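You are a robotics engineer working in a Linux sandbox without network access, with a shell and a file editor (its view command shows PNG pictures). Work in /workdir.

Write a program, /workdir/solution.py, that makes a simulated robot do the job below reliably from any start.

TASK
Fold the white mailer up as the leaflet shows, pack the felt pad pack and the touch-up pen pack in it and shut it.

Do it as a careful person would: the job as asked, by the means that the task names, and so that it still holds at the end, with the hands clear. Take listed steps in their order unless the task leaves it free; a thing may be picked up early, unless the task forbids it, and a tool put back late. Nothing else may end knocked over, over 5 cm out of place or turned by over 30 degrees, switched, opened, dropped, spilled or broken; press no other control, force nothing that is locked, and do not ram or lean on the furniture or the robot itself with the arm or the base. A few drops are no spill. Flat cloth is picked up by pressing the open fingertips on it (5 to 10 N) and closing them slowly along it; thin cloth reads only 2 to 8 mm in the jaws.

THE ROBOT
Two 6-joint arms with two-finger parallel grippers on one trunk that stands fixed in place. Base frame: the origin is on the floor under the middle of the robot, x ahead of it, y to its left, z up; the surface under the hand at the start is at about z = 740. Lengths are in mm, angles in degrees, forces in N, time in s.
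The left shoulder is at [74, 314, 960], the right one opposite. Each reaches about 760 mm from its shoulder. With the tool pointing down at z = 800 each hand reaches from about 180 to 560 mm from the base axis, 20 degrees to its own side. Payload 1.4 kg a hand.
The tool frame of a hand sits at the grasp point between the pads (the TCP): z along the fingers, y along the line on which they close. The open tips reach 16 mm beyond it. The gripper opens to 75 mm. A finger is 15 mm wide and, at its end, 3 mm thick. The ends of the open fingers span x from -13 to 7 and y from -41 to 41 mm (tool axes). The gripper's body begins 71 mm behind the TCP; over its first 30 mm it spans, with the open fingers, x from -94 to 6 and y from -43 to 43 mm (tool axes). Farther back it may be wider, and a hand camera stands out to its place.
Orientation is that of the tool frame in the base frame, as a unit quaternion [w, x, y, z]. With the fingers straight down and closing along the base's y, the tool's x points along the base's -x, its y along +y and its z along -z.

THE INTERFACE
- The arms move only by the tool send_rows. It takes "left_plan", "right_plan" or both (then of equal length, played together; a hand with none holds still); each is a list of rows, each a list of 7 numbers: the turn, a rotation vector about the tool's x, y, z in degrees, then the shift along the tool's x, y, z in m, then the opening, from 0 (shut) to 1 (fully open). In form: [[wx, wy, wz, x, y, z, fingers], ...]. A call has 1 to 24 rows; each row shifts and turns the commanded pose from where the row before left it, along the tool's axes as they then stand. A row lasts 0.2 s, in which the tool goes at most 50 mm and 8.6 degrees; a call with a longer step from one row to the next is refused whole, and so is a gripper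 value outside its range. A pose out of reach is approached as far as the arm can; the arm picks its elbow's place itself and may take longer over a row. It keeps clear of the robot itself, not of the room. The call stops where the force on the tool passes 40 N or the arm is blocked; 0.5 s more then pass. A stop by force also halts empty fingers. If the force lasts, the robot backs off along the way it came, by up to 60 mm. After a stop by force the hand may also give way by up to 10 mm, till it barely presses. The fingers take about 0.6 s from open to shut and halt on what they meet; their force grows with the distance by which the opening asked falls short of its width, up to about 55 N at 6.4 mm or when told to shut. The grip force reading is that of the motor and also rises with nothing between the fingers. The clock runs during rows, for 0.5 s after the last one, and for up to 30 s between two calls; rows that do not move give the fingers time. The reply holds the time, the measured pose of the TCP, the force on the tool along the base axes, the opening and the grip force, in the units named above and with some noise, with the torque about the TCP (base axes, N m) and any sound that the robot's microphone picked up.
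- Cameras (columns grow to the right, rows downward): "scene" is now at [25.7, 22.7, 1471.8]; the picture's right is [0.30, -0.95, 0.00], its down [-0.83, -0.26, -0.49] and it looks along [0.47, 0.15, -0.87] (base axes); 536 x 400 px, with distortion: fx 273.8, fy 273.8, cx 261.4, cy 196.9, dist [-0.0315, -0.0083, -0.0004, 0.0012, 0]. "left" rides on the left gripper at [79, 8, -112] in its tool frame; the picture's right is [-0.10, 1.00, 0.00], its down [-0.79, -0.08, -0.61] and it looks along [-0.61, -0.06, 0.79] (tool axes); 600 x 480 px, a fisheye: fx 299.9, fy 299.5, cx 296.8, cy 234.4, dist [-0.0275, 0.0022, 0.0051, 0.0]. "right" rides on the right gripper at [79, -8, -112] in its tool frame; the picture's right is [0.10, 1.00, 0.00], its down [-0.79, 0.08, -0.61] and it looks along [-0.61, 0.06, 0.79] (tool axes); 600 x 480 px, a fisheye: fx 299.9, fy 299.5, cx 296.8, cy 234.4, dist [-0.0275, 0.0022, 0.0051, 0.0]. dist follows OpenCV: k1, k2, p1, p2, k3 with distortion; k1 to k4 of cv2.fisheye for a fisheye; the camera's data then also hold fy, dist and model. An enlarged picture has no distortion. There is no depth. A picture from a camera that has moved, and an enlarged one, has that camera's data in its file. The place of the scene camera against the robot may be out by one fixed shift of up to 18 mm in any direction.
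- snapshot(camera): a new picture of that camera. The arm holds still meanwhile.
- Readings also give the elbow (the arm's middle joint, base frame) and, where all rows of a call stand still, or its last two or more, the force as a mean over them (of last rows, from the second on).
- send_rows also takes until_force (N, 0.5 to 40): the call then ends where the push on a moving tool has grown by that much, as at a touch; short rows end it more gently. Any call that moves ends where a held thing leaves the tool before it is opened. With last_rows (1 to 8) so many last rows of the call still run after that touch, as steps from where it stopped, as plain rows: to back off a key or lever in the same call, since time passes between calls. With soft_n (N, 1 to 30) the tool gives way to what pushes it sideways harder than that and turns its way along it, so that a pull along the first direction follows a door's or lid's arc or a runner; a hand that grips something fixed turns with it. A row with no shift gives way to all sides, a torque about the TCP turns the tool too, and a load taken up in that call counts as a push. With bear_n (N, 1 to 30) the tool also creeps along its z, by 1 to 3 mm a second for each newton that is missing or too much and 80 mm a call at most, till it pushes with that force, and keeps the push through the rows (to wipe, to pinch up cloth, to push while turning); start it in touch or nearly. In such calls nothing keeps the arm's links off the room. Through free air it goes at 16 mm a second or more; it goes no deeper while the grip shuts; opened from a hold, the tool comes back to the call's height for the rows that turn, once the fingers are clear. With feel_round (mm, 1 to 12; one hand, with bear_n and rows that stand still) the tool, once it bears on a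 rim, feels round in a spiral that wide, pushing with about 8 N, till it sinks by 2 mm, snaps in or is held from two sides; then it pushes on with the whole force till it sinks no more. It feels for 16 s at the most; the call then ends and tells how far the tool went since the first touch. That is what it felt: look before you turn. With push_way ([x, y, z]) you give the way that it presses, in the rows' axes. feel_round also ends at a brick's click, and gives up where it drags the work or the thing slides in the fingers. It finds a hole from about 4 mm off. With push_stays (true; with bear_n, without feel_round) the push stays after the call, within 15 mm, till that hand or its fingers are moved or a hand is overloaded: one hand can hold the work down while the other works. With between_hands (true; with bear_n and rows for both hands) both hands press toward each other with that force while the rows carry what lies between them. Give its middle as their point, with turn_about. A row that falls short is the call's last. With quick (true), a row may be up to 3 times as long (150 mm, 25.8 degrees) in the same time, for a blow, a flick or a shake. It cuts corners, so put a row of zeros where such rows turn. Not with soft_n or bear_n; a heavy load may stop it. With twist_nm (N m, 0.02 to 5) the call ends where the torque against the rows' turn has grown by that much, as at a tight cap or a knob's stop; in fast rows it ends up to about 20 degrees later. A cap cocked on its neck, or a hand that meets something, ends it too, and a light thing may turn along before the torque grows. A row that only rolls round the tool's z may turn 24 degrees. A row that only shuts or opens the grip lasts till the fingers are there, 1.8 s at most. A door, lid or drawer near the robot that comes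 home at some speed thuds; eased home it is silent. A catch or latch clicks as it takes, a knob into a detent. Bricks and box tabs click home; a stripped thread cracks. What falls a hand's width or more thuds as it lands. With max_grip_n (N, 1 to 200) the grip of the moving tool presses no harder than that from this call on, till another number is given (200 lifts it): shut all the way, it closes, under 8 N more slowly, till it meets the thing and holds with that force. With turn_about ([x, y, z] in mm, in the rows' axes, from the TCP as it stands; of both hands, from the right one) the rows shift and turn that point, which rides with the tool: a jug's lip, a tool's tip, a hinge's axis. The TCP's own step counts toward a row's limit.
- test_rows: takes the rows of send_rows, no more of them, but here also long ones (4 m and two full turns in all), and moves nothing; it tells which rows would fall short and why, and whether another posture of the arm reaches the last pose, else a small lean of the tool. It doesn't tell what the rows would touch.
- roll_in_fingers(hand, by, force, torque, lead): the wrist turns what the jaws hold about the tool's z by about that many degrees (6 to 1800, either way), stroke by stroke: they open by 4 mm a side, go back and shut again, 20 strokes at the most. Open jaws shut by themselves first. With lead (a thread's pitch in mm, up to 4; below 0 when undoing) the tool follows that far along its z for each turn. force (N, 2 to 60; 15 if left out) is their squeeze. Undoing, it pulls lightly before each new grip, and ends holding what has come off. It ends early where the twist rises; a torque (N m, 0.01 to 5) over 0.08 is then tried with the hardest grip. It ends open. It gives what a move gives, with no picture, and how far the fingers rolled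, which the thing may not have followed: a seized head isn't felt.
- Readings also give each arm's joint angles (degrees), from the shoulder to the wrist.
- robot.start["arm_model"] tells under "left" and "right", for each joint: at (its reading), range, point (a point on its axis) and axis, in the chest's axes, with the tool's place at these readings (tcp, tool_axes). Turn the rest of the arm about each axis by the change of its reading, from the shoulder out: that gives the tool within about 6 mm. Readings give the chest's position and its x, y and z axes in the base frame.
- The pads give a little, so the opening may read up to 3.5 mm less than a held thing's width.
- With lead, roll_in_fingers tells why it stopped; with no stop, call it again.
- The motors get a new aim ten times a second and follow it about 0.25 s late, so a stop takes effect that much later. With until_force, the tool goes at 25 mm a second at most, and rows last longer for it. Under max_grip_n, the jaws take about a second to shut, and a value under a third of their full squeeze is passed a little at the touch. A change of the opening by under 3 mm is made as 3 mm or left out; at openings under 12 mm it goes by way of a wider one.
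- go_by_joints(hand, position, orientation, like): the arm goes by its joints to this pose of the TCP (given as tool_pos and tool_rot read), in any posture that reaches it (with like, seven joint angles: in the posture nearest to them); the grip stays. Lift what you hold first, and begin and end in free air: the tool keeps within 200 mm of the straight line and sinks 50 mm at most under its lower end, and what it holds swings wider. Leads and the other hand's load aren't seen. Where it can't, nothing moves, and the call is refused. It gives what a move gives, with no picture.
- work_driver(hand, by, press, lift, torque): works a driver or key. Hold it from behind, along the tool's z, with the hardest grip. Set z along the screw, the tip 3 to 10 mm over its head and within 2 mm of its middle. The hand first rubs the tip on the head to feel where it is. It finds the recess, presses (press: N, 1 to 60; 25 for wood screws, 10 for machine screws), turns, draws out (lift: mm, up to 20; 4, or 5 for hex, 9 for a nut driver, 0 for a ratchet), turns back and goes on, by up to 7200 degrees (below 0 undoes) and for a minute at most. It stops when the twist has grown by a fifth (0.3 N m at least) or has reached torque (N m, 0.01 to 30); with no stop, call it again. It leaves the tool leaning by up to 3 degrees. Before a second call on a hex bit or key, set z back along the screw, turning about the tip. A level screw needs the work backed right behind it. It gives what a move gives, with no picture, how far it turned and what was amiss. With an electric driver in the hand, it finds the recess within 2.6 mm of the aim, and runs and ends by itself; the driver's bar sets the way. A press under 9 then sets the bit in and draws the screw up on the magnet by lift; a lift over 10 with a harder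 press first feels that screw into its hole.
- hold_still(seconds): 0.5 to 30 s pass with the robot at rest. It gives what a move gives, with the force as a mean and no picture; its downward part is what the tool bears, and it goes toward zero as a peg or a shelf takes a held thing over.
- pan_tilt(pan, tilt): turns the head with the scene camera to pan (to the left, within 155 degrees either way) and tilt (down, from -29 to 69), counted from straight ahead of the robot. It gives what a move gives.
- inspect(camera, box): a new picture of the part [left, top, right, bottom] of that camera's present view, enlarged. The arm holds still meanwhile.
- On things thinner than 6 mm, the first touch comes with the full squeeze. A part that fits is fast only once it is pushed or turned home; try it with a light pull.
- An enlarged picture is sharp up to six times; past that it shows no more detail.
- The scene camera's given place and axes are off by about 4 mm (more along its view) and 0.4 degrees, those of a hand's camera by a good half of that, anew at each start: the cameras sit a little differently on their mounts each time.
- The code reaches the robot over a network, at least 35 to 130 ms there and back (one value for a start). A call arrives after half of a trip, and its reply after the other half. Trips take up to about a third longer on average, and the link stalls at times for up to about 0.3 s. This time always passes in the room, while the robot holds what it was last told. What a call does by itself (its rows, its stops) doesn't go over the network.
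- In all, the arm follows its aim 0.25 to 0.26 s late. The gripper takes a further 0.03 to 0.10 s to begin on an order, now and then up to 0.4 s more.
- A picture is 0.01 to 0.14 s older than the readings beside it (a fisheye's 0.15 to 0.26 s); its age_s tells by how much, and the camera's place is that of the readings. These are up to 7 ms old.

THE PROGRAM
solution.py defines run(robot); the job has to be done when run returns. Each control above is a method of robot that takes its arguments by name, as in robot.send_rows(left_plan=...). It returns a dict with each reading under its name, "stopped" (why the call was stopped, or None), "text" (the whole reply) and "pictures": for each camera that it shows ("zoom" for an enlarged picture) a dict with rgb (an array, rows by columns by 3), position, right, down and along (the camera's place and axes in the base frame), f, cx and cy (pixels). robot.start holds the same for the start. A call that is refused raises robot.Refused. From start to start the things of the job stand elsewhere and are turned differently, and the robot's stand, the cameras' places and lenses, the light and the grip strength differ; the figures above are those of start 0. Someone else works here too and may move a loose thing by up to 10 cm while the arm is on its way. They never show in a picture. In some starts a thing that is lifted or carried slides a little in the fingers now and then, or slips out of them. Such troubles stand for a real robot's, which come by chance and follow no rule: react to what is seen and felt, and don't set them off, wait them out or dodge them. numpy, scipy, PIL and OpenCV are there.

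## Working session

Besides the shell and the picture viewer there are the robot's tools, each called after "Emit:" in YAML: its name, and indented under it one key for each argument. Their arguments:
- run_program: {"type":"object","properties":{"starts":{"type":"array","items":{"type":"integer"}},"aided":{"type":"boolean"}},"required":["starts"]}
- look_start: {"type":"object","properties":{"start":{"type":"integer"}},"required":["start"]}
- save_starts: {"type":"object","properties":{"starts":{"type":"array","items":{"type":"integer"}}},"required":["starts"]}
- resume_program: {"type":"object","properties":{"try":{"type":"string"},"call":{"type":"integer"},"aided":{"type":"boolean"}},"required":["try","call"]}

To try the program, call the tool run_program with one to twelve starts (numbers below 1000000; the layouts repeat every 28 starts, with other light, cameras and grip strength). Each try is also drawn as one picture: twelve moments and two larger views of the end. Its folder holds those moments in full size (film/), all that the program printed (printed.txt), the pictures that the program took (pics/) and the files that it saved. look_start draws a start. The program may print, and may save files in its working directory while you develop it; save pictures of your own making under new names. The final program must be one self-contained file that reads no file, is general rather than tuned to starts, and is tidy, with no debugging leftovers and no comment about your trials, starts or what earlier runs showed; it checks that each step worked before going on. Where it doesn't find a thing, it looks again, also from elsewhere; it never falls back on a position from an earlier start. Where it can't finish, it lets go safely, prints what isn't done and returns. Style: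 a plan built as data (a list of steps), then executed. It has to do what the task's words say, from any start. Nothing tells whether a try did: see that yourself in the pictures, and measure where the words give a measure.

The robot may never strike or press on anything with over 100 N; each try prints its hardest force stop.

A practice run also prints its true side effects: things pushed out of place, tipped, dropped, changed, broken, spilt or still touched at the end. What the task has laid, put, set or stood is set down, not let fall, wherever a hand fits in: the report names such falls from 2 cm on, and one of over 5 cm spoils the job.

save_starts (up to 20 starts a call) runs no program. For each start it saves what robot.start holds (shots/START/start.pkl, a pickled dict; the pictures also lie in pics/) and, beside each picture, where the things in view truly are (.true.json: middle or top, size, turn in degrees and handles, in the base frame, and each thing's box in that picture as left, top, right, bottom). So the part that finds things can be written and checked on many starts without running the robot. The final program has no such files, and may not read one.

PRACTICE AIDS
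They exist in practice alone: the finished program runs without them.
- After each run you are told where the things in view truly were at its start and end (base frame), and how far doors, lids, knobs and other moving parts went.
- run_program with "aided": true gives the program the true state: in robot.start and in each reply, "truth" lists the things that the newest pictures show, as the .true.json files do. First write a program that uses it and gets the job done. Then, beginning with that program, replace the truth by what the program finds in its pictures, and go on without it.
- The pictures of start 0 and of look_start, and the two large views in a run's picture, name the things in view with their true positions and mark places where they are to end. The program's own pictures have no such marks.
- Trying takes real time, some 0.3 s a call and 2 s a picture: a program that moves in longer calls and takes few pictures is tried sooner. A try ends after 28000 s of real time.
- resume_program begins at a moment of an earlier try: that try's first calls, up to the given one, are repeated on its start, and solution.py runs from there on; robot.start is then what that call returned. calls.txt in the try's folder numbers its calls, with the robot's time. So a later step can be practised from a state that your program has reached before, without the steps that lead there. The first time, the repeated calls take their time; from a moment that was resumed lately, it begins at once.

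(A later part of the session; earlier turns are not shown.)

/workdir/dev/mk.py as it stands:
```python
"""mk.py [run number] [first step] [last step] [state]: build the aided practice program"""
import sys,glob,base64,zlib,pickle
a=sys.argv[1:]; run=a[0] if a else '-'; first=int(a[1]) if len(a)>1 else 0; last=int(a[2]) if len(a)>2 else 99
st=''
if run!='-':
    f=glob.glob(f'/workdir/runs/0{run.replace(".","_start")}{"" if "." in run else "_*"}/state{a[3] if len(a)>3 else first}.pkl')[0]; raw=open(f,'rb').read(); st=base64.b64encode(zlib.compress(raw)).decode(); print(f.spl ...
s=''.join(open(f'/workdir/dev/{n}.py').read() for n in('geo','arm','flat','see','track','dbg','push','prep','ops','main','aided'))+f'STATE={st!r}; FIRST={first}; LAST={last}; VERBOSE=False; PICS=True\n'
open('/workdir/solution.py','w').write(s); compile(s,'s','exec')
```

```bash
cd /workdir/dev; cat prep.py; cat dry.py | head -100
```

```text
# ---------------------------------------------------------------- the work
MIRROR = np.diag([1., -1, 1, 1])
GRASP_HEIGHT = 8
SIGHTS = [(-70, 130, 130, 50, 80, 0), (-20, 110, 90, 85, 55, 0), (-30, 100, 80, 80, 50, 70),
          (-70, 110, 80, 20, 55, 0), (-50, 110, 80, 50, 55, -60)]


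def lowest(R, opening):
    """The corner of the fingertips that is lowest in this orientation."""
    corners = np.array([[x, y, TIP] for x in (-6, 6) for y in (-opening / 2, opening / 2)])
    height = corners @ R[2]
    return corners[height < height.min() + .01].mean(0)


def grasps(pack, dip, offset=0.):
    """The two poses that take a pack by its long sides, with the fingers leaning only along it."""
    return [tips_at([*at(pack, -way * offset * X)[:2], TABLE + GRASP_HEIGHT], tool(heading(pack) + 90 - 90 * way, dip))
            for way in (1, -1)]


def carried(start, end, spin, n=7):
    """Poses from start to the place end, turned by spin about the upright on the way."""
    return [pose(start[:3, 3] + (end - start[:3, 3]) * t, rot(Z, spin * t) @ start[:3, :3])
            for t in np.linspace(0, 1, n)]


class Bench:
    """Finding the things, and bringing them to where both hands can work on them."""

    def __init__(self, robot):
        self.rig = Rig(robot)
        self.left, self.right = self.rig.left, self.rig.right
        self.eyes = self.box = self.place = self.edge = None
        self.leaflet = np.array([490., -100])
        self.packs, self.calibrations = {}, 0

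    def other(self, arm):
        return self.left if arm is self.right else self.right

    def move(self, paths, **options):
        stopped = self.rig.move(paths, **options)
        if stopped:
            raise Trouble(stopped)

    def go(self, arm, *waypoints, **options):
        self.move({arm: list(waypoints)}, **options)

    def clearance(self, arm, q):
        """How far the hand and forearm are from the leaflet in this posture."""
        T, _, points = arm.true_chain(q)
        return min(off_leaflet(self.leaflet, at(T, HAND)), off_leaflet(self.leaflet, [points[2:5].mean(0), *points[2:5]]) - 45)

    def ease(self, arm, poses):
        """The least margin to the joints' stops (degrees) and the leaflet (mm) at these poses; -1 if out of reach."""
        margins = [min(arm.margin(q), self.clearance(arm, q) - 10) for q in arm.postures(poses)]
        return min(margins) if len(margins) == len(poses) else -1

    def free_route(self, arm, goal):
        """Joint readings through which the arm gets to this pose, if need be by way of places nearer the robot."""
        drawn = [pose([min(T[0, 3], 390), T[1, 3], max(T[2, 3], 860)], T[:3, :3]) for T in (arm.goal, goal)]
        first, second, end = ([*arm.postures([T])] for T in (*drawn, goal))
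        if not end:
            raise Trouble(f'the {arm.name} arm does not reach {goal[:3, 3].round()}')

        def room(route):
            steps = [q for a, b in zip([arm.goal_q, *route], route) for q in np.linspace(a, b, 12)]
            return [min(self.clearance(arm, q), at(arm.true_chain(q)[0], HAND)[:, 2].min() - TABLE) for q in steps]
        for route in (end, second + end, first + end, first + second + end):
            rooms = room(route)
            if min(rooms) > min(30, rooms[0] - 4, rooms[-1] - 4):
                return route
        raise Trouble(f'the {arm.name} arm finds no free way')

    def travel(self, goals, **options):
        stopped = self.rig.travel({arm: self.free_route(arm, T) for arm, T in goals.items()}, **options)
        if stopped:
            raise Trouble(stopped)

    def clear_view(self, *arms, aside=420):
        self.travel({arm: pose([250, arm.side * aside, 950], DOWN) for arm in arms or (self.left, self.right)})

    def find_blank(self, level=False):
        for aside in (None, 420, 520):
            if aside:
                self.clear_view(aside=aside)
            self.box = self.eyes.blank(level)
            if self.box is not None:
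                return
        raise Trouble('the flat mailer is not to be seen')

    def survey(self):
        self.clear_view()
        self.eyes = Eyes(self.rig)
        self.find_blank(level=True)
        view = self.eyes.wide()
        self.edge = spot_table_edge(view)
        self.leaflet = spot_leaflet(view, self.box, self.edge)
        if self.leaflet is None:
            self.leaflet = np.array([2000., -2000])
        self.place = on_table(np.median([self.edge + 128, 434, self.leaflet[0] - 100]), max(20, self.leaflet[1] + 195))

    def sight(self, arm, wide=False):
        """Learn from the flat blank in the hand's camera where the hand truly is."""
        pic = self.rig.snapshot(arm)
        if not arm.sightings:
            arm.mount = fit_mount([pic], arm.mount)
        for tilt in [(0, 0, 0), *np.r_[np.eye(3), -np.eye(3)] * 5][:7 if wide else 1]:
            guess = nudge(arm.now, [0, 0, 0, *tilt])
            camera, _, count, share = fit_flat(pic, lambda x: (nudge(guess, x) @ arm.mount, self.box),
                                               np.array([8, 8, 8, 4, 4, 4.]), (40, 25, 14, 8, 4, 3, 3)[0 if wide else 3:])
            if share > .75 and count > 60:
                arm.learn(camera)
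                return True
        return False

    def calibrate(self):
        """Show each hand's camera the blank from five postures."""
        kept = {arm: (list(arm.sightings), arm.errors) for arm in (self.left, self.right)}
        blank = self.box
        middle = np.clip(blank[:3, 3], [390, -40, 0], [450, 90, FLOOR])
        self.move({arm: [OPENING] for arm in kept})
        for x, y, z, azimuth, dip, roll in SIGHTS:
            self.travel({arm: pose(middle + [x, arm.side * y, z], tool(-arm.side * azimuth, dip, -arm.side * roll))
                         for arm in kept})
            self.move({arm: [None] for arm in kept}, rest=1)
            for arm in kept:
                self.sight(arm, wide=len(arm.sightings) < 4)
        self.clear_view()
        self.find_blank()
        shift = np.abs(at(self.box, EDGE_POINT) - at(blank, EDGE_POINT)).max()
        if shift > 2 or any(len(arm.sightings) < len(old) + 4 for arm, (old, _) in kept.items()):
            for arm in kept:
                (arm.sightings, arm.errors), arm.local = kept[arm], np.zeros(6)
            raise Trouble('the hand cameras did not see the mailer lying still')
        self.calibrations += 1

    def find_pack(self, name, arm):
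        pack = spot_pack(self.eyes.wide(), name)
        for aside in (420, 520, 320):
            if pack is None:
                self.clear_view(aside=aside)
                pack = spot_pack(self.eyes.wide(), name)
            for each in (arm, self.other(arm)):
                if pack is None:
                    pack = self.pack_in_hand_view(each, name)
        if pack is None:
            raise Trouble(f'the {name} is not to be seen')
        self.packs[name] = pack
        return pack

    def pack_in_hand_view(self, arm, name):
        pic = self.rig.snapshot(arm)
        return spot_pack(View(pic, arm.now @ arm.mount), name)

    def best_way(self, arm, ways):
        """Of these lists of poses, the first that stays well off the joints' stops and the leaflet, or the best."""
        best = (3, None)
        for way in ways:
            ease = self.ease(arm, [raised(way[0], 70), *way, raised(way[-1], 70)])
            best = max(best, (ease, way), key=lambda option: option[0])
            if ease > 18:
                break
        return best[1]

    def pull_in(self, arm, pack):
        """Draw a pack that lies too far off toward the shoulder, with the fingertips on its top."""
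        away = unit((pack[:3, 3] - arm.points[0]) * [1, 1, 0])
        R = tool(np.degrees(np.arctan2(away[1], away[0])), 46)
        T = tips_at([*pack[:2, 3], TABLE + 17], R, lowest(R, 0))
        self.travel({arm: nudge(T, [*away[:2] * -40, 70, 0, 0, 0])})
        self.go(arm, (raised(T, 25), 16))
        near = pose(-away * 90) @ T
        self.go(arm, T, [0, 0, -5], (near, list(-2 * away - 5 * Z)), [0, 0, 0], raised(near, 70), speed=8)

    def take(self, arm, name, ways):
        """Grip a pack. ways(pack) lists ways to carry it, each beginning with a grasp; the one chosen is returned."""
        pack, width = self.find_pack(name, arm), PACKS[name][1]
        for _ in range(6):
            way = self.best_way(arm, ways(pack))
            if way is None:
                self.pull_in(arm, pack)
                seen = None
            else:
                self.travel({arm: raised(way[0], 70)})
                self.go(arm, OPENING, rest=1)
                seen = self.pack_in_hand_view(arm, name)
            if seen is None:
                self.clear_view(arm)
                pack = self.find_pack(name, arm)
                continue
            swing = wrap(2 * (heading(seen) - heading(pack))) / 2
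            if np.linalg.norm(gap(pack, seen)[0]) < 15 and abs(swing) < 8:
                break
            pack = seen
        else:
            raise Trouble(f'the {name} cannot be reached')
        self.log('seen %s' % np.r_[gap(pack, seen)[0][:2], swing])
        grasp = slid(pack, [*gap(pack, seen)[0][:2], swing]) @ inv(pack) @ way[0]
        self.go(arm, (raised(grasp, 30), min(OPENING, width + 26)), grasp, speed=8, rest=1)
        self.go(arm, 0, rest=5, max_grip_n=10)
        self.log('gripped')
        if abs(arm.width - width) > 6:
            self.release(arm, OPENING)
            raise Trouble(f'the fingers missed the {name}')
        return [grasp, *way[1:]]

    def carry(self, arm, name, *poses, speed=14):
        self.go(arm, *poses, speed=speed, spin=5, rest=1, carrying=True)
        if arm.width < PACKS[name][1] - 6:
            raise Trouble(f'the {name} slipped out of the fingers')

    def release(self, arm, opening, height=70):
        self.go(arm, [0, 0, 0], opening, rest=3)
        self.go(arm, raised(arm.goal, height), speed=10, max_grip_n=200)

    def parked(self, name):
        """Whether a pack lies clear of the room that the hands and the mailer need, and within easy reach."""
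        if name not in self.packs:
            return False
        x, y, _ = at(self.packs[name], CUBE * PACKS[name]).T
        return np.abs(y - self.place[1, 3]).min() > 335 and x.mean() < 500

    def park(self, name, arm):
        """Set a pack aside, carrying it just over the table."""
        self.find_pack(name, arm)
        if self.parked(name):
            return
        beyond = max(arm.side * self.place[1, 3] + 405, (at(self.box, EDGE_POINT)[:, 1] * arm.side).max() + 65)
        spot = np.array([self.place[0, 3] - 20, arm.side * min(beyond, 485), 0])

        def ways(pack):
            for spin, dip in itertools.product((0, 35, -35, 70, -70), (90, 75, 60)):
                for grasp in grasps(pack, dip):
                    yield carried(grasp, spot + grasp[:3, 3] * Z + rot(Z, spin) @ gap(pack, grasp)[0] * (X + Y), spin)
        way = self.take(arm, name, ways)
        self.carry(arm, name, *[raised(T, 14) for T in way])
        self.carry(arm, name, (way[-1], [0, 0, -2]), speed=4)
        self.log('down')
        self.release(arm, min(OPENING, PACKS[name][1] + 20))
        self.clear_view(arm)
        self.find_pack(name, arm)

    def shove(self, paths):
        """Skim the fingertips over the table, a step at a time, and lift them as soon as one of them sticks."""
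        stopped = self.rig.move({arm: [raised(path[0], 8), (path[0], [0, 0, -1.5])] for arm, path in paths.items()}, speed=8)
        for k in range(1, len(paths[self.left])):
            if stopped or any(np.linalg.norm(at(arm.goal, END) - at(arm.now, END)) > 9 for arm in paths):
                break
            ways = {arm: unit(gap(*path[k - 1:k + 1])[0]) for arm, path in paths.items()}
            stopped = self.rig.move({arm: [(paths[arm][k], list(.8 * ways[arm] - 1.5 * Z))] for arm in paths}, speed=7)
        self.log('stroke %d of %d' % (k, len(paths[self.left]) - 1))
        back = {arm: pose(at(arm.now, END) - at(arm.goal, END) - 3 * unit(gap(*path[k - 1:k + 1])[0])) @ arm.goal for arm, path in paths.items()}
        self.rig.move({arm: [([0, 0, 0], raised(T, 4)), raised(T, 60)] for arm, T in back.items()}, speed=14)

    def in_place(self):
        d, w = gap(self.box, self.place)
        return np.linalg.norm(d) < 9 and abs(w[2]) < 2.5

    def slide_blank(self):
        """Slide and turn the flat blank to its place between a fingertip of each hand, stroke by stroke."""
        pusher = Pusher((self.left, self.right), self.edge, self.leaflet, self.packs)
        for _ in range(24):
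            self.find_blank()
            if self.in_place():
                return
            paths, blank = pusher.plan(self.box, self.place), self.box
            self.travel({arm: raised(path[0], 50) for arm, path in paths.items()})
            self.move({arm: [0] for arm in paths})
            if not any([self.sight(arm) for arm in paths]):
                self.find_blank()
                if np.abs(at(self.box, EDGE_POINT) - at(blank, EDGE_POINT)).max() > 8:
                    continue
                self.travel({arm: raised(path[0], 50) for arm, path in paths.items()})
            self.shove(paths)
        raise Trouble('the mailer does not follow the fingers')
"""dry.py first last [x y yaw] [s:start] [p:rows] [l:limit]: clearances along the plan, offline"""
import sys,pickle,inspect,json,numpy as np,cv2,body
exec(''.join(open(f'/workdir/dev/{n}.py').read() for n in('geo','arm','flat','see','track','push')))
for n in('prep','ops','main'): exec(compile(open(f'/workdir/dev/{n}.py').read(),n,'exec'))
np.set_printoptions(precision=0,suppress=True,linewidth=170)
opt=lambda k,d:([v[2:] for v in sys.argv[1:] if v[:2]==k+':']+[d])[0]
a=[v for v in sys.argv[1:] if ':' not in v]; first,last=int(a[0]),int(a[1]); cx,cy,yaw=map(float,a[2:5]) if len(a)>2 else(440,20,0)
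want=[int(k) for k in opt('p','-1').split(',')]; LIM=float(opt('l',6)); S=opt('s',None)
exec(opt('x','pass'))
class Robot: start=pickle.load(open(f'/workdir/shots/{S or 6}/start.pkl','rb'))
job=Job(Robot); job.box=job.place=on_table(cx,cy,yaw); job.leaflet=np.array([cx+90,cy-195]); job.edge=200; state={'tilt':0.}; queue=[]; row=0; step=-1; ims=[]; LOW=[]
job.packs={'felt pad pack':on_table(cx-20,cy-405,40,748.5),'pen pack':on_table(cx-20,cy+405,70,748.5)}
if S:
    th={t['name']:t for c in('left','right','scene') for t in json.load(open(f'/workdir/shots/{S}/pics/000_{c}.true.json'))['things']}
    job.box=on_table(*th['white mailer']['centre'][:2],th['white mailer']['yaw']+90)
    job.packs={k:on_table(*th[n]['centre'][:2],th[n]['yaw'],748.5) for k,n in(('felt pad pack',)*2,('pen pack','touch-up pen pack'))}
    pic=Robot.start['pictures']['scene']; v=View(pic,camera_pose(pic)); job.edge=spot_table_edge(v); job.leaflet=spot_leaflet(v,job.box,job.edge)
    job.leaflet=np.array([job.edge+300.,-110])
    while off_leaflet(job.leaflet,at(job.box,EDGE_POINT))<40 and job.leaflet[0]<job.edge+400: job.leaflet+=[5,-10]
    if S=='10': job.leaflet=np.array([544,-107.])
    job.place=on_table(np.median([job.edge+128,434,job.leaflet[0]-100]),max(20,job.leaflet[1]+195)); print('START',S,'edge',job.edge,'leaflet',job.leaflet,'place',job.place[:2,3])
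HP='tip finger carriage body motor lug cam stalk'.split()
ROOM=[('chest',body.Hull(body.cube((-70,125),(-230,230),(860,915))),np.eye(4)),('plate',body.Hull(body.cube((-70,125),(-420,420),(880,905))),np.eye(4)),
      ('leaflet',body.Hull(np.array([(x,y,z) for y in(0,-420) for x,z in((0,0),(134,265),(193,0))],float)),pose([*job.leaflet,740]))]
def note(self,paths,k,n):
    new={}
    for p in paths.values():
        if k<len(p) and isinstance(p[k],tuple): new.update(next((v for v in p[k] if isinstance(v,dict)),{}))
    old=dict(state); state.update(new)
    queue.extend({key:old.get(key,0)+(v-old.get(key,0))*t for key,v in state.items()} for t in np.arange(1,n+1)/n)
def play(self,plans,**kw):
    global row
    near={}; n=max(map(len,plans.values())); r0=row; margin=(99,'')
    for i in range(n):
        for a,p in plans.items(): a.goal_q,a.grip,a.push=p[i]; a.q=a.goal_q; a.reading=a.chain(a.q)[0]; a.width=a.grip if a.grip or not HELD.get(a) else PACKS[HELD[a]][1]
        st=dict(queue[min(i,len(queue)-1)]); row+=1
        if not first<=step<=last: continue
        if LIM<-10:
            for a in plans: m=np.minimum(a.q-a.range[:,0]-[0,0,22,0,6,0],a.range[:,1]-a.q); margin=min(margin,(m.min(),f'{a.name[0]}J{m.argmin()+1}'))
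            continue
        B=job.box
        if st['tilt']: B=B@hinge(np.array([51.5,0,0]),Y,st['tilt']); st['back']=max(st['tilt'],st.get('back',0))
        ps={a:body.parts(a,a.goal_q,a.width) for a in self.arms.values()}
        for a,T in REL.items(): ps[a].append(('pack',PK[HELD[a]],a.goal@T))
        d=body.vs_parts(*ps.values(),36); d={k:v-(8 if all(n.rstrip('+-') in HP for n in k) else 28) for k,v in d.items()}
        d={('L'+k[0],'R'+k[1]):v for k,v in d.items()}
        for a in ps:
            if a not in plans and not BOTH: continue
            e={**body.vs_box(ps[a],B,st,LIM),**body.vs_table(ps[a]),**body.vs_parts([p for p in ps[a] if p[0]!='upper'],ROOM+[(k[:3],PK[k],T) for k,T in job.packs.items() if k!=HELD.get(a)],20)}
            d.update({(a.name[0].upper()+m,t):v for (m,t),v in e.items() if not((m[:3]=='tip' and t not in('leaflet','fel','pen') and PLAN[step][1].__name__!='pack_in' or m in('pack','tip+','tip-') and t in('table','floor')) and v>-2.5)})
            m=np.minimum(a.q-a.range[:,0],a.range[:,1]-a.q); margin=min(margin,(m.min(),f'{a.name[0]}J{m.argmin()+1}'))
        for k,v in d.items():
            if v<LIM and v<near.get(k,(99,))[0]: near[k]=(v,row)
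        if row in want:
            it=body.scene(B,st,*ps.values())+[(PK[k],T,(0,200,0)) for k,T in job.packs.items() if k not in HELD.values()]; ims.append(np.hstack([body.draw(it,az,el,job.box[:3,3]+[0,0,70],1.0,(500,380)) for az,el in((180,12),(180,90),(110,15))])); cv2.putText(ims[-1],str(row),(3,15),0,.5,0)
    queue.clear()
    if getattr(self,'strain',0)>1.5 and first<=step<=last: print('   STRAIN',[f.filename[0]+str(f.lineno) for f in inspect.stack() if f.filename in('ops','prep')][-1],margin[1],round(self.strain))
    self.strain=0
    best={}
    for (m,t),(v,r) in sorted(near.items(),key=lambda t:t[1]): best.setdefault((m[0],t.rstrip('+-')),f'{m}/{t}:{v:.0f}@{r}')
    if LIM>-10 and (near or margin[0]<5): print(f'   {[f.filename[0]+str(f.lineno) for f in inspect.stack() if f.filename in("ops","prep")][-1]} rows {r0+1}-{row}:',' '.join(list(best.values())[:5]),f'{margin[1]} margin {margin[0]:.0f}' if margin[0]<5 else '')
BOTH=opt('b',0); HELD,REL={},{}; PK={k:body.Hull(body.cube(*[(-v/2,v/2) for v in s])) for k,s in PACKS.items()}
Rig.note,Rig.play=note,play; Rig.call=lambda *a,**k:{}
Arm.now=property(lambda a:a.goal); Job.sight=lambda s,a,**k:a.sightings.append(0) or True
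Job.find_blank=lambda s,*a,**k:s.clear_view(); Job.survey=lambda s:s.clear_view(); Job.find_pack=lambda s,n,a:s.packs[n]; Job.pack_in_hand_view=lambda s,a,n:s.packs[n]
_take,_stroke,_pull=Job.take,Pusher.plan,Job.pull_in
def take(s,a,n,w): HELD[a]=n; way=_take(s,a,n,w); REL[a]=inv(a.goal)@s.packs[n]; return way
def pull(s,a,p): print('   pull in'); _pull(s,a,p); s.packs[HELD[a]]=pose(-90*unit((p[:3,3]-a.points[0])*[1,1,0]))@p
def stroke(s,B,G):
    import time; t=time.time(); p=_stroke(s,B,G); n=len(p[job.left])-2
    job.next=next(r[n] for r,m,h in s.strokes(B,G,min(25,s.room(B)-2,s.room(G)-2)) if len(r)>n and all(np.allclose(tips_at(h[a][1][n+1],h[a][0]),p[a][-1]) for a in p))
    print('   stroke to',job.next[:2,3],round(heading(job.next)),'e%d'%min(job.ease(a,[raised(q[0],50),*q,raised(q[-1],60)]) for a,q in p.items()),'%.0fs'%(time.time()-t)); return p
def log(s,tag,*a):
    if tag[:6]=='stroke': s.box=s.next
    if tag=='shove': s.packs['felt pad pack']=pose([9,0,0])@s.packs['felt pad pack']
    if tag in('down','set'):
        for arm in list(REL): T=arm.goal@REL.pop(arm); s.packs[HELD[arm]]=on_table(*T[:2,3],heading(T),748.5+3*(tag=='set')); 
Job.take,Pusher.plan,Job.log,Job.pull_in=take,stroke,log,pull
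Job.see_packs=lambda s:0
Job.look=lambda s,**k:s.folds.update({k:v for k,v in state.items() if k!='tilt'})
try:
    for step,(_,name,args,*_) in list(enumerate(PLAN))[:last+1]:
        name=name.__name__
        if step<first and step in(1,4,5)+(2,3)*(not S): continue
        if step>=first and not S: print(step,name,args,'row',row)
        HELD.clear()
        if name=='park' and job.parked(args[0]): continue
        getattr(job,name)(*[job.rig.arms.get(a,a) for a in args])
        job.look()
except Trouble as e: print('TROUBLE',e,[f.filename+str(f.lineno) for f in inspect.trace() if f.filename in('ops','prep')])
if ims: cv2.imwrite('/tmp/m.png',np.vstack(ims))
```

```bash
cd /workdir/dev; timeout 300 python dry.py 6 26 l:-20 2>&1 | tail -30; python mk.py; wc ../solution.py
```

```text
6 raise_front ('right',) row 20
7 push_front ('right', 'rear of floor', 152) row 288
8 push_back ('flap', 158) row 363
9 spread_wing ('left',) row 503
10 spread_wing ('right',) row 547
11 fold_ear ('left', 'front') row 634
12 fold_ear ('left', 'back') row 747
13 fold_ear ('right', 'front') row 841
14 fold_ear ('right', 'back') row 954
15 push_front ('right', 'tray', 96) row 1048
16 push_back ('flap', 100) row 1101
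17 lift_flap ('right',) row 1216
18 roll_flap ('right',) row 1321
19 lift_flap ('left',) row 1445
20 roll_flap ('left',) row 1553
21 pack_in ('felt pad pack', 'right') row 1677
22 pack_in ('pen pack', 'left') row 1833
23 fold_tuck ('right',) row 1984
24 fold_wing ('right',) row 2076
25 fold_wing ('left',) row 2146
26 shut_lid ('left',) row 2239
  1954  12529 101726 ../solution.py
```

Emit:
run_program:
  starts: [0,1,3,4]
  aided: true

```text
start 0: the program ran to its end; ended at 931 s after 437 calls; force stops 0; side effects: none; picture: runs/083_start0/film.png
truly, at the start (base frame, mm): white mailer middle [427.0, 117.0, 741.0], turned -70.0 degrees; felt pad pack middle [539.0, -166.0, 748.0], turned 150.0 degrees; white mailer inside top [431.0, 118.0, 743.0], turned -70.0 degrees; touch-up pen pack middle [549.0, 361.0, 748.0], turned 42.0 degrees; white mailer left inner wall middle [364.0, 292.0, 741.0], turned to -0.0 degrees (shut 90.0, open 0.0); white mailer left wall top middle [375.0, 263.0, 741.0], turned to -0.0 degrees (shut 90.0, open 0.0); white mailer left outer wall middle [386.0, 232.0, 741.0], turned to -0.0 degrees (shut 90.0, open 0.0); white mailer left front ear middle [315.0, 196.0, 741.0], turned to -0.0 degrees (shut 90.0, open 0.0); white mailer left back ear middle [464.0, 249.0, 741.0], turned to 0.0 degrees (shut 90.0, open 0.0)
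truly, at the end (base frame, mm): white mailer middle [437.0, 86.0, 741.0], turned -88.0 degrees; felt pad pack middle [463.0, 67.0, 751.0], turned -86.0 degrees; white mailer inside top [441.0, 86.0, 743.0], turned -88.0 degrees; touch-up pen pack middle [412.0, 490.0, 748.0], turned 42.0 degrees; white mailer left wall top middle [433.0, 176.0, 800.0], turned to 80.7 degrees (shut 90.0, open 0.0); white mailer left front ear middle [404.0, 175.0, 769.0], turned to 89.5 degrees (shut 90.0, open 0.0); white mailer left lid wing middle [484.0, 191.0, 850.0], turned to 1.0 degrees (shut 90.0, open 0.0); white mailer left outer wall middle [433.0, 180.0, 771.0], turned to 89.6 degrees (shut 90.0, open 0.0); white mailer left inner wall middle [434.0, 172.0, 772.0], turned to 98.5 degrees (shut 90.0, open 0.0); white mailer front wall middle [385.0, 84.0, 770.0], turned to 89.4 degrees (shut 90.0, open 0.0); white mailer tuck flap middle [488.0, 88.0, 925.0], turned to -0.0 degrees (shut 90.0, open 0.0); white mailer lid middle [489.0, 88.0, 849.0], turned to 1.2 degrees (shut 90.0, open 0.0); white mailer back wall middle [489.0, 88.0, 771.0], turned to 89.4 degrees (shut 90.0, open 0.0); white mailer right front ear middle [412.0, -5.0, 769.0], turned to 89.4 degrees (shut 90.0, open 0.0); white mailer right wall top middle [441.0, -4.0, 800.0], turned to 80.8 degrees (shut 90.0, open 0.0); white mailer right lid wing middle [493.0, -15.0, 850.0], turned to 0.5 degrees (shut 90.0, open 0.0)
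truly, parts that move: white mailer left inner wall turns from 90 (shut) to 0 (open) degrees: -0 at the start, -0 to 110.5 on the way, 98.5 at the end; white mailer left wall top turns from 90 (shut) to 0 (open) degrees: -0 at the start, -0 to 98.5 on the way, 80.7 at the end; white mailer left outer wall turns from 90 (shut) to 0 (open) degrees: -0 at the start, -0 to 90.5 on the way, 89.6 at the end; white mailer left front ear turns from 90 (shut) to 0 (open) degrees: -0 at the start, -27.9 to 172 on the way, 89.5 at the end; white mailer left back ear turns from 90 (shut) to 0 (open) degrees: 0 at the start, -19.7 to 168.8 on the way, 89.4 at the end; white mailer left lid wing turns from 90 (shut) to 0 (open) degrees: 0 at the start, 0 to 1.4 on the way, 1 at the end; white mailer front wall turns from 90 (shut) to 0 (open) degrees: 0 at the start, 0 to 146.8 on the way, 89.4 at the end; white mailer back wall turns from 90 (shut) to 0 (open) degrees: -0 at the start, -0 to 144.8 on the way, 89.4 at the end
again 17
again 21
pack the felt pad pack: the felt pad pack is not to be seen
again 21
pack the felt pad pack: the felt pad pack is not to be seen
again 21
pack the felt pad pack: the felt pad pack is not to be seen
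again 21
pack the felt pad pack: the felt pad pack is not to be seen
NOT DONE 21 pack the felt pad pack
end call 437 looks off: 1 back=89 front=89 rfe=89 ro=90 lbe=89 rbe=89 rt=81 lo=90 ri=98 li=98 lfe=90 lt=81

start 1: the program ran to its end; ended at 1482 s after 915 calls; force stops 0; side effects: none; picture: runs/083_start1/film.png
truly, at the start (base frame, mm): white mailer middle [542.0, 71.0, 741.0], turned 142.0 degrees; felt pad pack middle [510.0, -299.0, 748.0], turned 133.0 degrees; white mailer inside top [540.0, 67.0, 743.0], turned 142.0 degrees; touch-up pen pack middle [498.0, 348.0, 748.0], turned 124.0 degrees; white mailer tuck flap middle [396.0, -113.0, 741.0], turned to -0.0 degrees (shut 90.0, open 0.0); white mailer right lid wing middle [362.0, 10.0, 741.0], turned to 0.0 degrees (shut 90.0, open 0.0); white mailer lid middle [443.0, -54.0, 741.0], turned to -0.0 degrees (shut 90.0, open 0.0); white mailer left lid wing middle [523.0, -119.0, 741.0], turned to 0.0 degrees (shut 90.0, open 0.0); white mailer right back ear middle [405.0, 79.0, 741.0], turned to 0.0 degrees (shut 90.0, open 0.0); white mailer back wall middle [492.0, 7.0, 741.0], turned to -0.0 degrees (shut 90.0, open 0.0); white mailer left back ear middle [581.0, -61.0, 741.0], turned to 0.0 degrees (shut 90.0, open 0.0); white mailer right outer wall middle [446.0, 147.0, 741.0], turned to -0.0 degrees (shut 90.0, open 0.0); white mailer right wall top middle [421.0, 167.0, 741.0], turned to -0.0 degrees (shut 90.0, open 0.0); white mailer right inner wall middle [396.0, 186.0, 741.0], turned to -0.0 degrees (shut 90.0, open 0.0); white mailer left outer wall middle [638.0, -6.0, 741.0], turned to -0.0 degrees (shut 90.0, open 0.0); white mailer left wall top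 middle [663.0, -26.0, 741.0], turned to -0.0 degrees (shut 90.0, open 0.0)
truly, at the end (base frame, mm): white mailer middle [426.0, 51.0, 741.0], turned -65.0 degrees; felt pad pack middle [463.0, 36.0, 751.0], turned -65.0 degrees; white mailer inside top [430.0, 52.0, 743.0], turned -65.0 degrees; touch-up pen pack middle [421.0, 408.0, 748.0], turned 124.0 degrees; white mailer left lid wing middle [428.0, 165.0, 850.0], turned to 0.5 degrees (shut 90.0, open 0.0); white mailer left wall top middle [388.0, 132.0, 800.0], turned to 80.1 degrees (shut 90.0, open 0.0); white mailer left outer wall middle [387.0, 135.0, 771.0], turned to 89.6 degrees (shut 90.0, open 0.0); white mailer left front ear middle [362.0, 120.0, 769.0], turned to 89.5 degrees (shut 90.0, open 0.0); white mailer left inner wall middle [390.0, 129.0, 772.0], turned to 99.1 degrees (shut 90.0, open 0.0); white mailer tuck flap middle [470.0, 71.0, 925.0], turned to 0.3 degrees (shut 90.0, open 0.0); white mailer lid middle [471.0, 72.0, 849.0], turned to 0.5 degrees (shut 90.0, open 0.0); white mailer front wall middle [379.0, 29.0, 770.0], turned to 89.5 degrees (shut 90.0, open 0.0); white mailer back wall middle [473.0, 72.0, 771.0], turned to 90.7 degrees (shut 90.0, open 0.0); white mailer right wall top middle [464.0, -31.0, 800.0], turned to 81.2 degrees (shut 90.0, open 0.0); white mailer right outer wall middle [466.0, -34.0, 771.0], turned to 89.6 degrees (shut 90.0, open 0.0); white mailer right inner wall middle [463.0, -28.0, 772.0], turned to 98.0 degrees (shut 90.0, open 0.0)
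truly, parts that move: white mailer tuck flap turns from 90 (shut) to 0 (open) degrees: -0 at the start, -0 to 0.3 on the way, 0.3 at the end; white mailer right lid wing turns from 90 (shut) to 0 (open) degrees: 0 at the start, -3.4 to 0.1 on the way, -3.4 at the end; white mailer lid turns from 90 (shut) to 0 (open) degrees: -0 at the start, -0 to 10.6 on the way, 0.5 at the end; white mailer left lid wing turns from 90 (shut) to 0 (open) degrees: 0 at the start, 0 to 1.2 on the way, 0.5 at the end; white mailer right back ear turns from 90 (shut) to 0 (open) degrees: 0 at the start, -25.7 to 172 on the way, 89.4 at the end; white mailer back wall turns from 90 (shut) to 0 (open) degrees: -0 at the start, -0 to 147 on the way, 90.7 at the end; white mailer left back ear turns from 90 (shut) to 0 (open) degrees: 0 at the start, -25.7 to 172 on the way, 89.7 at the end; white mailer right outer wall turns from 90 (shut) to 0 (open) degrees: -0 at the start, -0 to 90.6 on the way, 89.6 at the end
lay the felt pad pack aside: stopped in row 9 (right hand): the held thing left the tool; the commanded pose is now the measured one
again 2
slide the mailer between the hands: the mailer does not follow the fingers
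again 4
again 21
pack the felt pad pack: the felt pad pack is not to be seen
again 21
pack the felt pad pack: the felt pad pack is not to be seen
again 21
pack the felt pad pack: the felt pad pack is not to be seen
again 21
pack the felt pad pack: the felt pad pack is not to be seen
NOT DONE 21 pack the felt pad pack
end call 915 looks off: 0 back=91 front=90 rfe=89 lbe=90 ro=90 rbe=89 rt=81 lo=90 ri=98 li=99 lfe=90 lt=80

start 3: the program ran to its end; ended at 1305 s after 777 calls; force stops 0; side effects: none; picture: runs/083_start3/film.png
truly, at the start (base frame, mm): white mailer middle [491.0, -15.0, 741.0], turned -90.0 degrees; felt pad pack middle [324.0, -464.0, 748.0], turned 105.0 degrees; white mailer inside top [495.0, -15.0, 743.0], turned -90.0 degrees; touch-up pen pack middle [476.0, 286.0, 748.0], turned -143.0 degrees; white mailer left front ear middle [413.0, 98.0, 741.0], turned to -0.0 degrees (shut 90.0, open 0.0); white mailer right front ear middle [411.0, -127.0, 741.0], turned to -0.0 degrees (shut 90.0, open 0.0); white mailer right inner wall middle [490.0, -201.0, 741.0], turned to -0.0 degrees (shut 90.0, open 0.0); white mailer right wall top middle [490.0, -170.0, 741.0], turned to -0.0 degrees (shut 90.0, open 0.0); white mailer front wall middle [411.0, -15.0, 741.0], turned to 0.0 degrees (shut 90.0, open 0.0); white mailer right outer wall middle [490.0, -138.0, 741.0], turned to -0.0 degrees (shut 90.0, open 0.0); white mailer left outer wall middle [492.0, 107.0, 741.0], turned to -0.0 degrees (shut 90.0, open 0.0); white mailer left wall top middle [492.0, 140.0, 741.0], turned to -0.0 degrees (shut 90.0, open 0.0); white mailer left inner wall middle [492.0, 171.0, 741.0], turned to -0.0 degrees (shut 90.0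, open 0.0); white mailer right back ear middle [569.0, -128.0, 741.0], turned to 0.0 degrees (shut 90.0, open 0.0); white mailer left back ear middle [571.0, 97.0, 741.0], turned to 0.0 degrees (shut 90.0, open 0.0); white mailer back wall middle [572.0, -16.0, 741.0], turned to -0.0 degrees (shut 90.0, open 0.0)
truly, at the end (base frame, mm): white mailer middle [443.0, 27.0, 741.0], turned -85.0 degrees; felt pad pack middle [473.0, 6.0, 751.0], turned -85.0 degrees; white mailer inside top [447.0, 28.0, 743.0], turned -85.0 degrees; touch-up pen pack middle [407.0, 432.0, 748.0], turned -142.0 degrees; white mailer left wall top middle [435.0, 117.0, 800.0], turned to 81.0 degrees (shut 90.0, open 0.0); white mailer left front ear middle [406.0, 114.0, 769.0], turned to 89.4 degrees (shut 90.0, open 0.0); white mailer left lid wing middle [486.0, 135.0, 850.0], turned to -0.5 degrees (shut 90.0, open 0.0); white mailer left outer wall middle [434.0, 121.0, 771.0], turned to 89.6 degrees (shut 90.0, open 0.0); white mailer left inner wall middle [435.0, 113.0, 772.0], turned to 98.2 degrees (shut 90.0, open 0.0); white mailer right wall top middle [451.0, -62.0, 800.0], turned to 82.1 degrees (shut 90.0, open 0.0); white mailer right lid wing middle [505.0, -70.0, 850.0], turned to -0.9 degrees (shut 90.0, open 0.0); white mailer right outer wall middle [451.0, -66.0, 771.0], turned to 89.6 degrees (shut 90.0, open 0.0); white mailer right inner wall middle [451.0, -59.0, 772.0], turned to 97.1 degrees (shut 90.0, open 0.0); white mailer front wall middle [391.0, 23.0, 770.0], turned to 89.4 degrees (shut 90.0, open 0.0); white mailer tuck flap middle [497.0, 32.0, 925.0], turned to -0.0 degrees (shut 90.0, open 0.0); white mailer lid middle [496.0, 32.0, 849.0],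 turned to -0.2 degrees (shut 90.0, open 0.0)
truly, parts that move: white mailer left front ear turns from 90 (shut) to 0 (open) degrees: -0 at the start, -23.4 to 171.3 on the way, 89.4 at the end; white mailer right front ear turns from 90 (shut) to 0 (open) degrees: -0 at the start, -23.4 to 171.9 on the way, 89.4 at the end; white mailer right inner wall turns from 90 (shut) to 0 (open) degrees: -0 at the start, -1.6 to 110 on the way, 97.1 at the end; white mailer right wall top turns from 90 (shut) to 0 (open) degrees: -0 at the start, -0.4 to 97.7 on the way, 82.1 at the end; white mailer front wall turns from 90 (shut) to 0 (open) degrees: 0 at the start, 0 to 144.7 on the way, 89.4 at the end; white mailer right outer wall turns from 90 (shut) to 0 (open) degrees: -0 at the start, -0 to 90.7 on the way, 89.6 at the end; white mailer left outer wall turns from 90 (shut) to 0 (open) degrees: -0 at the start, -0 to 90.5 on the way, 89.6 at the end; white mailer left wall top turns from 90 (shut) to 0 (open) degrees: -0 at the start, -0.3 to 98.4 on the way, 81 at the end
again 17
again 19
again 19
again 19
again 21
pack the felt pad pack: the felt pad pack is not to be seen
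again 21
pack the felt pad pack: the felt pad pack is not to be seen
again 21
pack the felt pad pack: the felt pad pack is not to be seen
again 21
pack the felt pad pack: the felt pad pack is not to be seen
NOT DONE 21 pack the felt pad pack
end call 777 looks off: 0 back=89 front=89 rfe=89 ro=90 lbe=89 rbe=89 rt=82 lo=90 ri=97 li=98 lfe=89 lt=81

start 4: the program ran to its end; ended at 885 s after 551 calls; force stops 0; side effects: ck box is still touched; picture: runs/083_start4/film.png
truly, at the start (base frame, mm): white mailer middle [335.0, 17.0, 741.0], turned 24.0 degrees; felt pad pack middle [380.0, -391.0, 748.0], turned 9.0 degrees; white mailer inside top [334.0, 21.0, 743.0], turned 24.0 degrees; touch-up pen pack middle [485.0, 346.0, 748.0], turned 169.0 degrees; white mailer right lid wing middle [365.0, 205.0, 741.0], turned to 0.0 degrees (shut 90.0, open 0.0); white mailer right back ear middle [406.0, 135.0, 741.0], turned to 0.0 degrees (shut 90.0, open 0.0); white mailer lid middle [271.0, 163.0, 741.0], turned to -0.0 degrees (shut 90.0, open 0.0); white mailer back wall middle [303.0, 91.0, 741.0], turned to -0.0 degrees (shut 90.0, open 0.0); white mailer tuck flap middle [241.0, 232.0, 741.0], turned to -0.0 degrees (shut 90.0, open 0.0); white mailer right outer wall middle [447.0, 66.0, 741.0], turned to -0.0 degrees (shut 90.0, open 0.0); white mailer right wall top middle [477.0, 79.0, 741.0], turned to -0.0 degrees (shut 90.0, open 0.0); white mailer left front ear middle [264.0, -100.0, 741.0], turned to -0.0 degrees (shut 90.0, open 0.0); white mailer right inner wall middle [506.0, 92.0, 741.0], turned to -0.0 degrees (shut 90.0, open 0.0); white mailer front wall middle [367.0, -56.0, 741.0], turned to 0.0 degrees (shut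 90.0, open 0.0); white mailer left lid wing middle [177.0, 122.0, 741.0], turned to 0.0 degrees (shut 90.0, open 0.0); white mailer left outer wall middle [223.0, -32.0, 741.0], turned to -0.0 degrees (shut 90.0, open 0.0)
truly, at the end (base frame, mm): white mailer middle [449.0, 32.0, 741.0], turned -88.0 degrees; felt pad pack middle [380.0, -391.0, 748.0], turned 9.0 degrees; white mailer inside top [453.0, 32.0, 743.0], turned -88.0 degrees; touch-up pen pack middle [418.0, 441.0, 748.0], turned 170.0 degrees; white mailer left outer wall middle [446.0, 154.0, 742.0], turned to 0.1 degrees (shut 90.0, open 0.0); white mailer left back ear middle [525.0, 146.0, 742.0], turned to 0.1 degrees (shut 90.0, open 0.0); white mailer back wall middle [530.0, 34.0, 741.0], turned to -0.0 degrees (shut 90.0, open 0.0); white mailer left wall top middle [445.0, 186.0, 742.0], turned to -0.0 degrees (shut 90.0, open 0.0); white mailer left front ear middle [367.0, 142.0, 742.0], turned to -0.0 degrees (shut 90.0, open 0.0); white mailer front wall middle [369.0, 29.0, 742.0], turned to 0.4 degrees (shut 90.0, open 0.0); white mailer left inner wall middle [444.0, 218.0, 742.0], turned to 0.0 degrees (shut 90.0, open 0.0); white mailer left lid wing middle [606.0, 139.0, 742.0], turned to 0.1 degrees (shut 90.0, open 0.0); white mailer lid middle [609.0, 36.0, 742.0], turned to 0.3 degrees (shut 90.0, open 0.0); white mailer right inner wall middle [455.0, -155.0, 742.0], turned to 0.0 degrees (shut 90.0, open 0.0); white mailer right wall top middle [454.0, -123.0, 742.0], turned to 0.0 degrees (shut 90.0, open 0.0); white mailer right back ear middle [532.0, -79.0, 742.0], turned to 0.2 degrees (shut 90.0, open 0.0)
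truly, parts that move: white mailer right lid wing turns from 90 (shut) to 0 (open) degrees: 0 at the start, 0 to 0.1 on the way, 0.1 at the end; white mailer right back ear turns from 90 (shut) to 0 (open) degrees: 0 at the start, 0 to 0.2 on the way, 0.2 at the end; white mailer lid turns from 90 (shut) to 0 (open) degrees: -0 at the start, -0 to 0.4 on the way, 0.3 at the end; white mailer back wall turns from 90 (shut) to 0 (open) degrees: -0 at the start, -0 to 0.6 on the way, -0 at the end; white mailer tuck flap turns from 90 (shut) to 0 (open) degrees: -0 at the start, -0 to -0 on the way, -0 at the end; white mailer right outer wall turns from 90 (shut) to 0 (open) degrees: -0 at the start, -0 to 0.1 on the way, 0.1 at the end; white mailer right wall top turns from 90 (shut) to 0 (open) degrees: -0 at the start, -0 to -0 on the way, 0 at the end; white mailer left front ear turns from 90 (shut) to 0 (open) degrees: -0 at the start, -0 to -0 on the way, -0 at the end
lay the pen pack aside: stopped in row 7 (left hand): the held thing left the tool; the commanded pose is now the measured one
again 3
again 6
again 6
again 6
again 6
NOT DONE 6 raise the front wall
end call 551 looks off: 5
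```

```bash
cd /workdir/runs; grep -n "== raise" 083_start4/log.txt | head -1; sed -n '/== raise/,$p' 083_start4/log.txt | cut -c1-170 | head -50; echo; sed -n '/== pack the felt/,$p' 083_start0/log.txt | cut -c1-170 | head -20; grep OFF 083_start0/log.txt
```

```text
98:== raise the front wall try 0 (6) call 372
== raise the front wall try 0 (6) call 372
  sight right True [-0.9 -0.9 -0.2] [-0.1 -0.1 -0. ]
  377 held:  | l[ 96 -11  -3]w0
  378 look [434.5  23.7] 0.1 q0.89 
  382 V:  | r[-22 -37  88]w75
  384 off:  | r[-77 -38  37]w75
  385 in:  | r[-78 -48  27]w56
  388 pinch:  | r[-21 -48 126]w0
  390 V:  | r[ 48 -48 150]w0
  397 up: @447,34,742 | r[-38 -51  39]w0
  399 held: @447,34,741 | l[16 52 -1]w0
  400 look [435.5  22.1] 0.3 q0.95 back=6 OFF [-0.5 -0.3 -0. ] back=0
  405 look [435.9  22. ] 0.3 q0.93 
== raise the front wall try 1 (6) call 405
  sight right True [-0.3 -0.1 -0.1] [-0.   0.2  0.1]
  413 held: @447,34,742 | l[ 97 -11  -4]w0
  414 look [434.7  22.9] 0.2 q0.90 back=4 OFF [-1.3  0.1 -0.2] back=0
  418 V: @448,33,742 y1 | r[-21 -38  89]w75
  420 off:  | r[-78 -36  38]w75
  421 in:  | r[-77 -48  27]w56
  424 pinch:  | r[-21 -49 127]w0
  426 V:  | r[ 46 -49 149]w0
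  433 up: @449,33,742 | r[-39 -51  41]w0
  435 held: @449,33,741 | l[17 52  0]w0
  436 look [436.8  20.7] 0.9 q0.95 back=4
  441 look [437.   20.6] 0.9 q0.93 
== raise the front wall try 2 (6) call 441
  sight right True [ 0.5 -0.8 -0.2] [ 0.  -0.1 -0.2]
  449 held: @448,33,742 | l[ 97 -12  -3]w0
  450 look [435.4  21.4] 0.8 q0.91 back=4 OFF [-1.8  0.2 -0.1] back=-0
  454 V:  | r[-23 -36  91]w75
  456 off:  | r[-76 -37  40]w75
  457 in:  | r[-78 -48  29]w56
  460 pinch:  | r[-21 -49 129]w0
  462 V:  | r[ 47 -48 149]w0
  469 up:  | r[-38 -49  41]w0
  471 held: @448,33,741 | l[18 50  0]w0
  472 look [436.8  20.8] 0.8 q0.95 back=4
  477 look [436.9  20.7] 0.8 q0.93 
== raise the front wall try 3 (6) call 477
  sight right True [-0.5  0.7  0.2] [-0.   0.1  0.1]
  485 held: @448,33,742 | l[ 96 -11  -3]w0
  486 look [434.8  21.8] 0.8 q0.91 back=4 floor=2 OFF [-1.7  0.4 -0.3] back=0
  490 V: @450,32,742 y2 | r[-22 -36  90]w75
  492 off:  | r[-77 -36  41]w75
  493 in:  | r[-78 -46  29]w56
  496 pinch:  | r[-21 -48 129]w0
  498 V:  | r[ 46 -48 151]w0
  505 up:  | r[-39 -50  41]w0
  507 held: @450,32,741 | l[18 51 -1]w0

== pack the felt pad pack try 0 (21) call 336
  felt pad pack [ 417.6 -329.4] 150
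  344 seen [-3.  -1.6  0. ]: li=98 | r[ -62 -391   78]w75
  346 gripped:  | r[ -65 -391    7]w44
  349 in: lbe=89 | r[ 13 -40  39]w44
  351 set:  | r[ 17 -41  17]w44
  354 shove:  | r[ 20 -21  16]w39
  357 look [439.7  77.6] 2.9 q0.87 
== pack the felt pad pack try 1 (21) call 358
  felt pad pack [ 653.2 -581.4] -2
  385 trouble the felt pad pack is not to be seen:  | 
  386 look [439.5  77.9] 2.7 q0.87 
== pack the felt pad pack try 2 (21) call 386
  403 trouble the felt pad pack is not to be seen:  | 
  404 look [439.5  77.8] 2.7 q0.87 
== pack the felt pad pack try 3 (21) call 404
  419 trouble the felt pad pack is not to be seen:  | 
  420 look [439.5  77.8] 2.7 q0.87 
== pack the felt pad pack try 4 (21) call 420
  436 trouble the felt pad pack is not to be seen:  | 
  153 look [443.4  76.1] 0.7 q0.87 front=107 back=42 OFF [-0.2 -0.1  0.1] front=104
```

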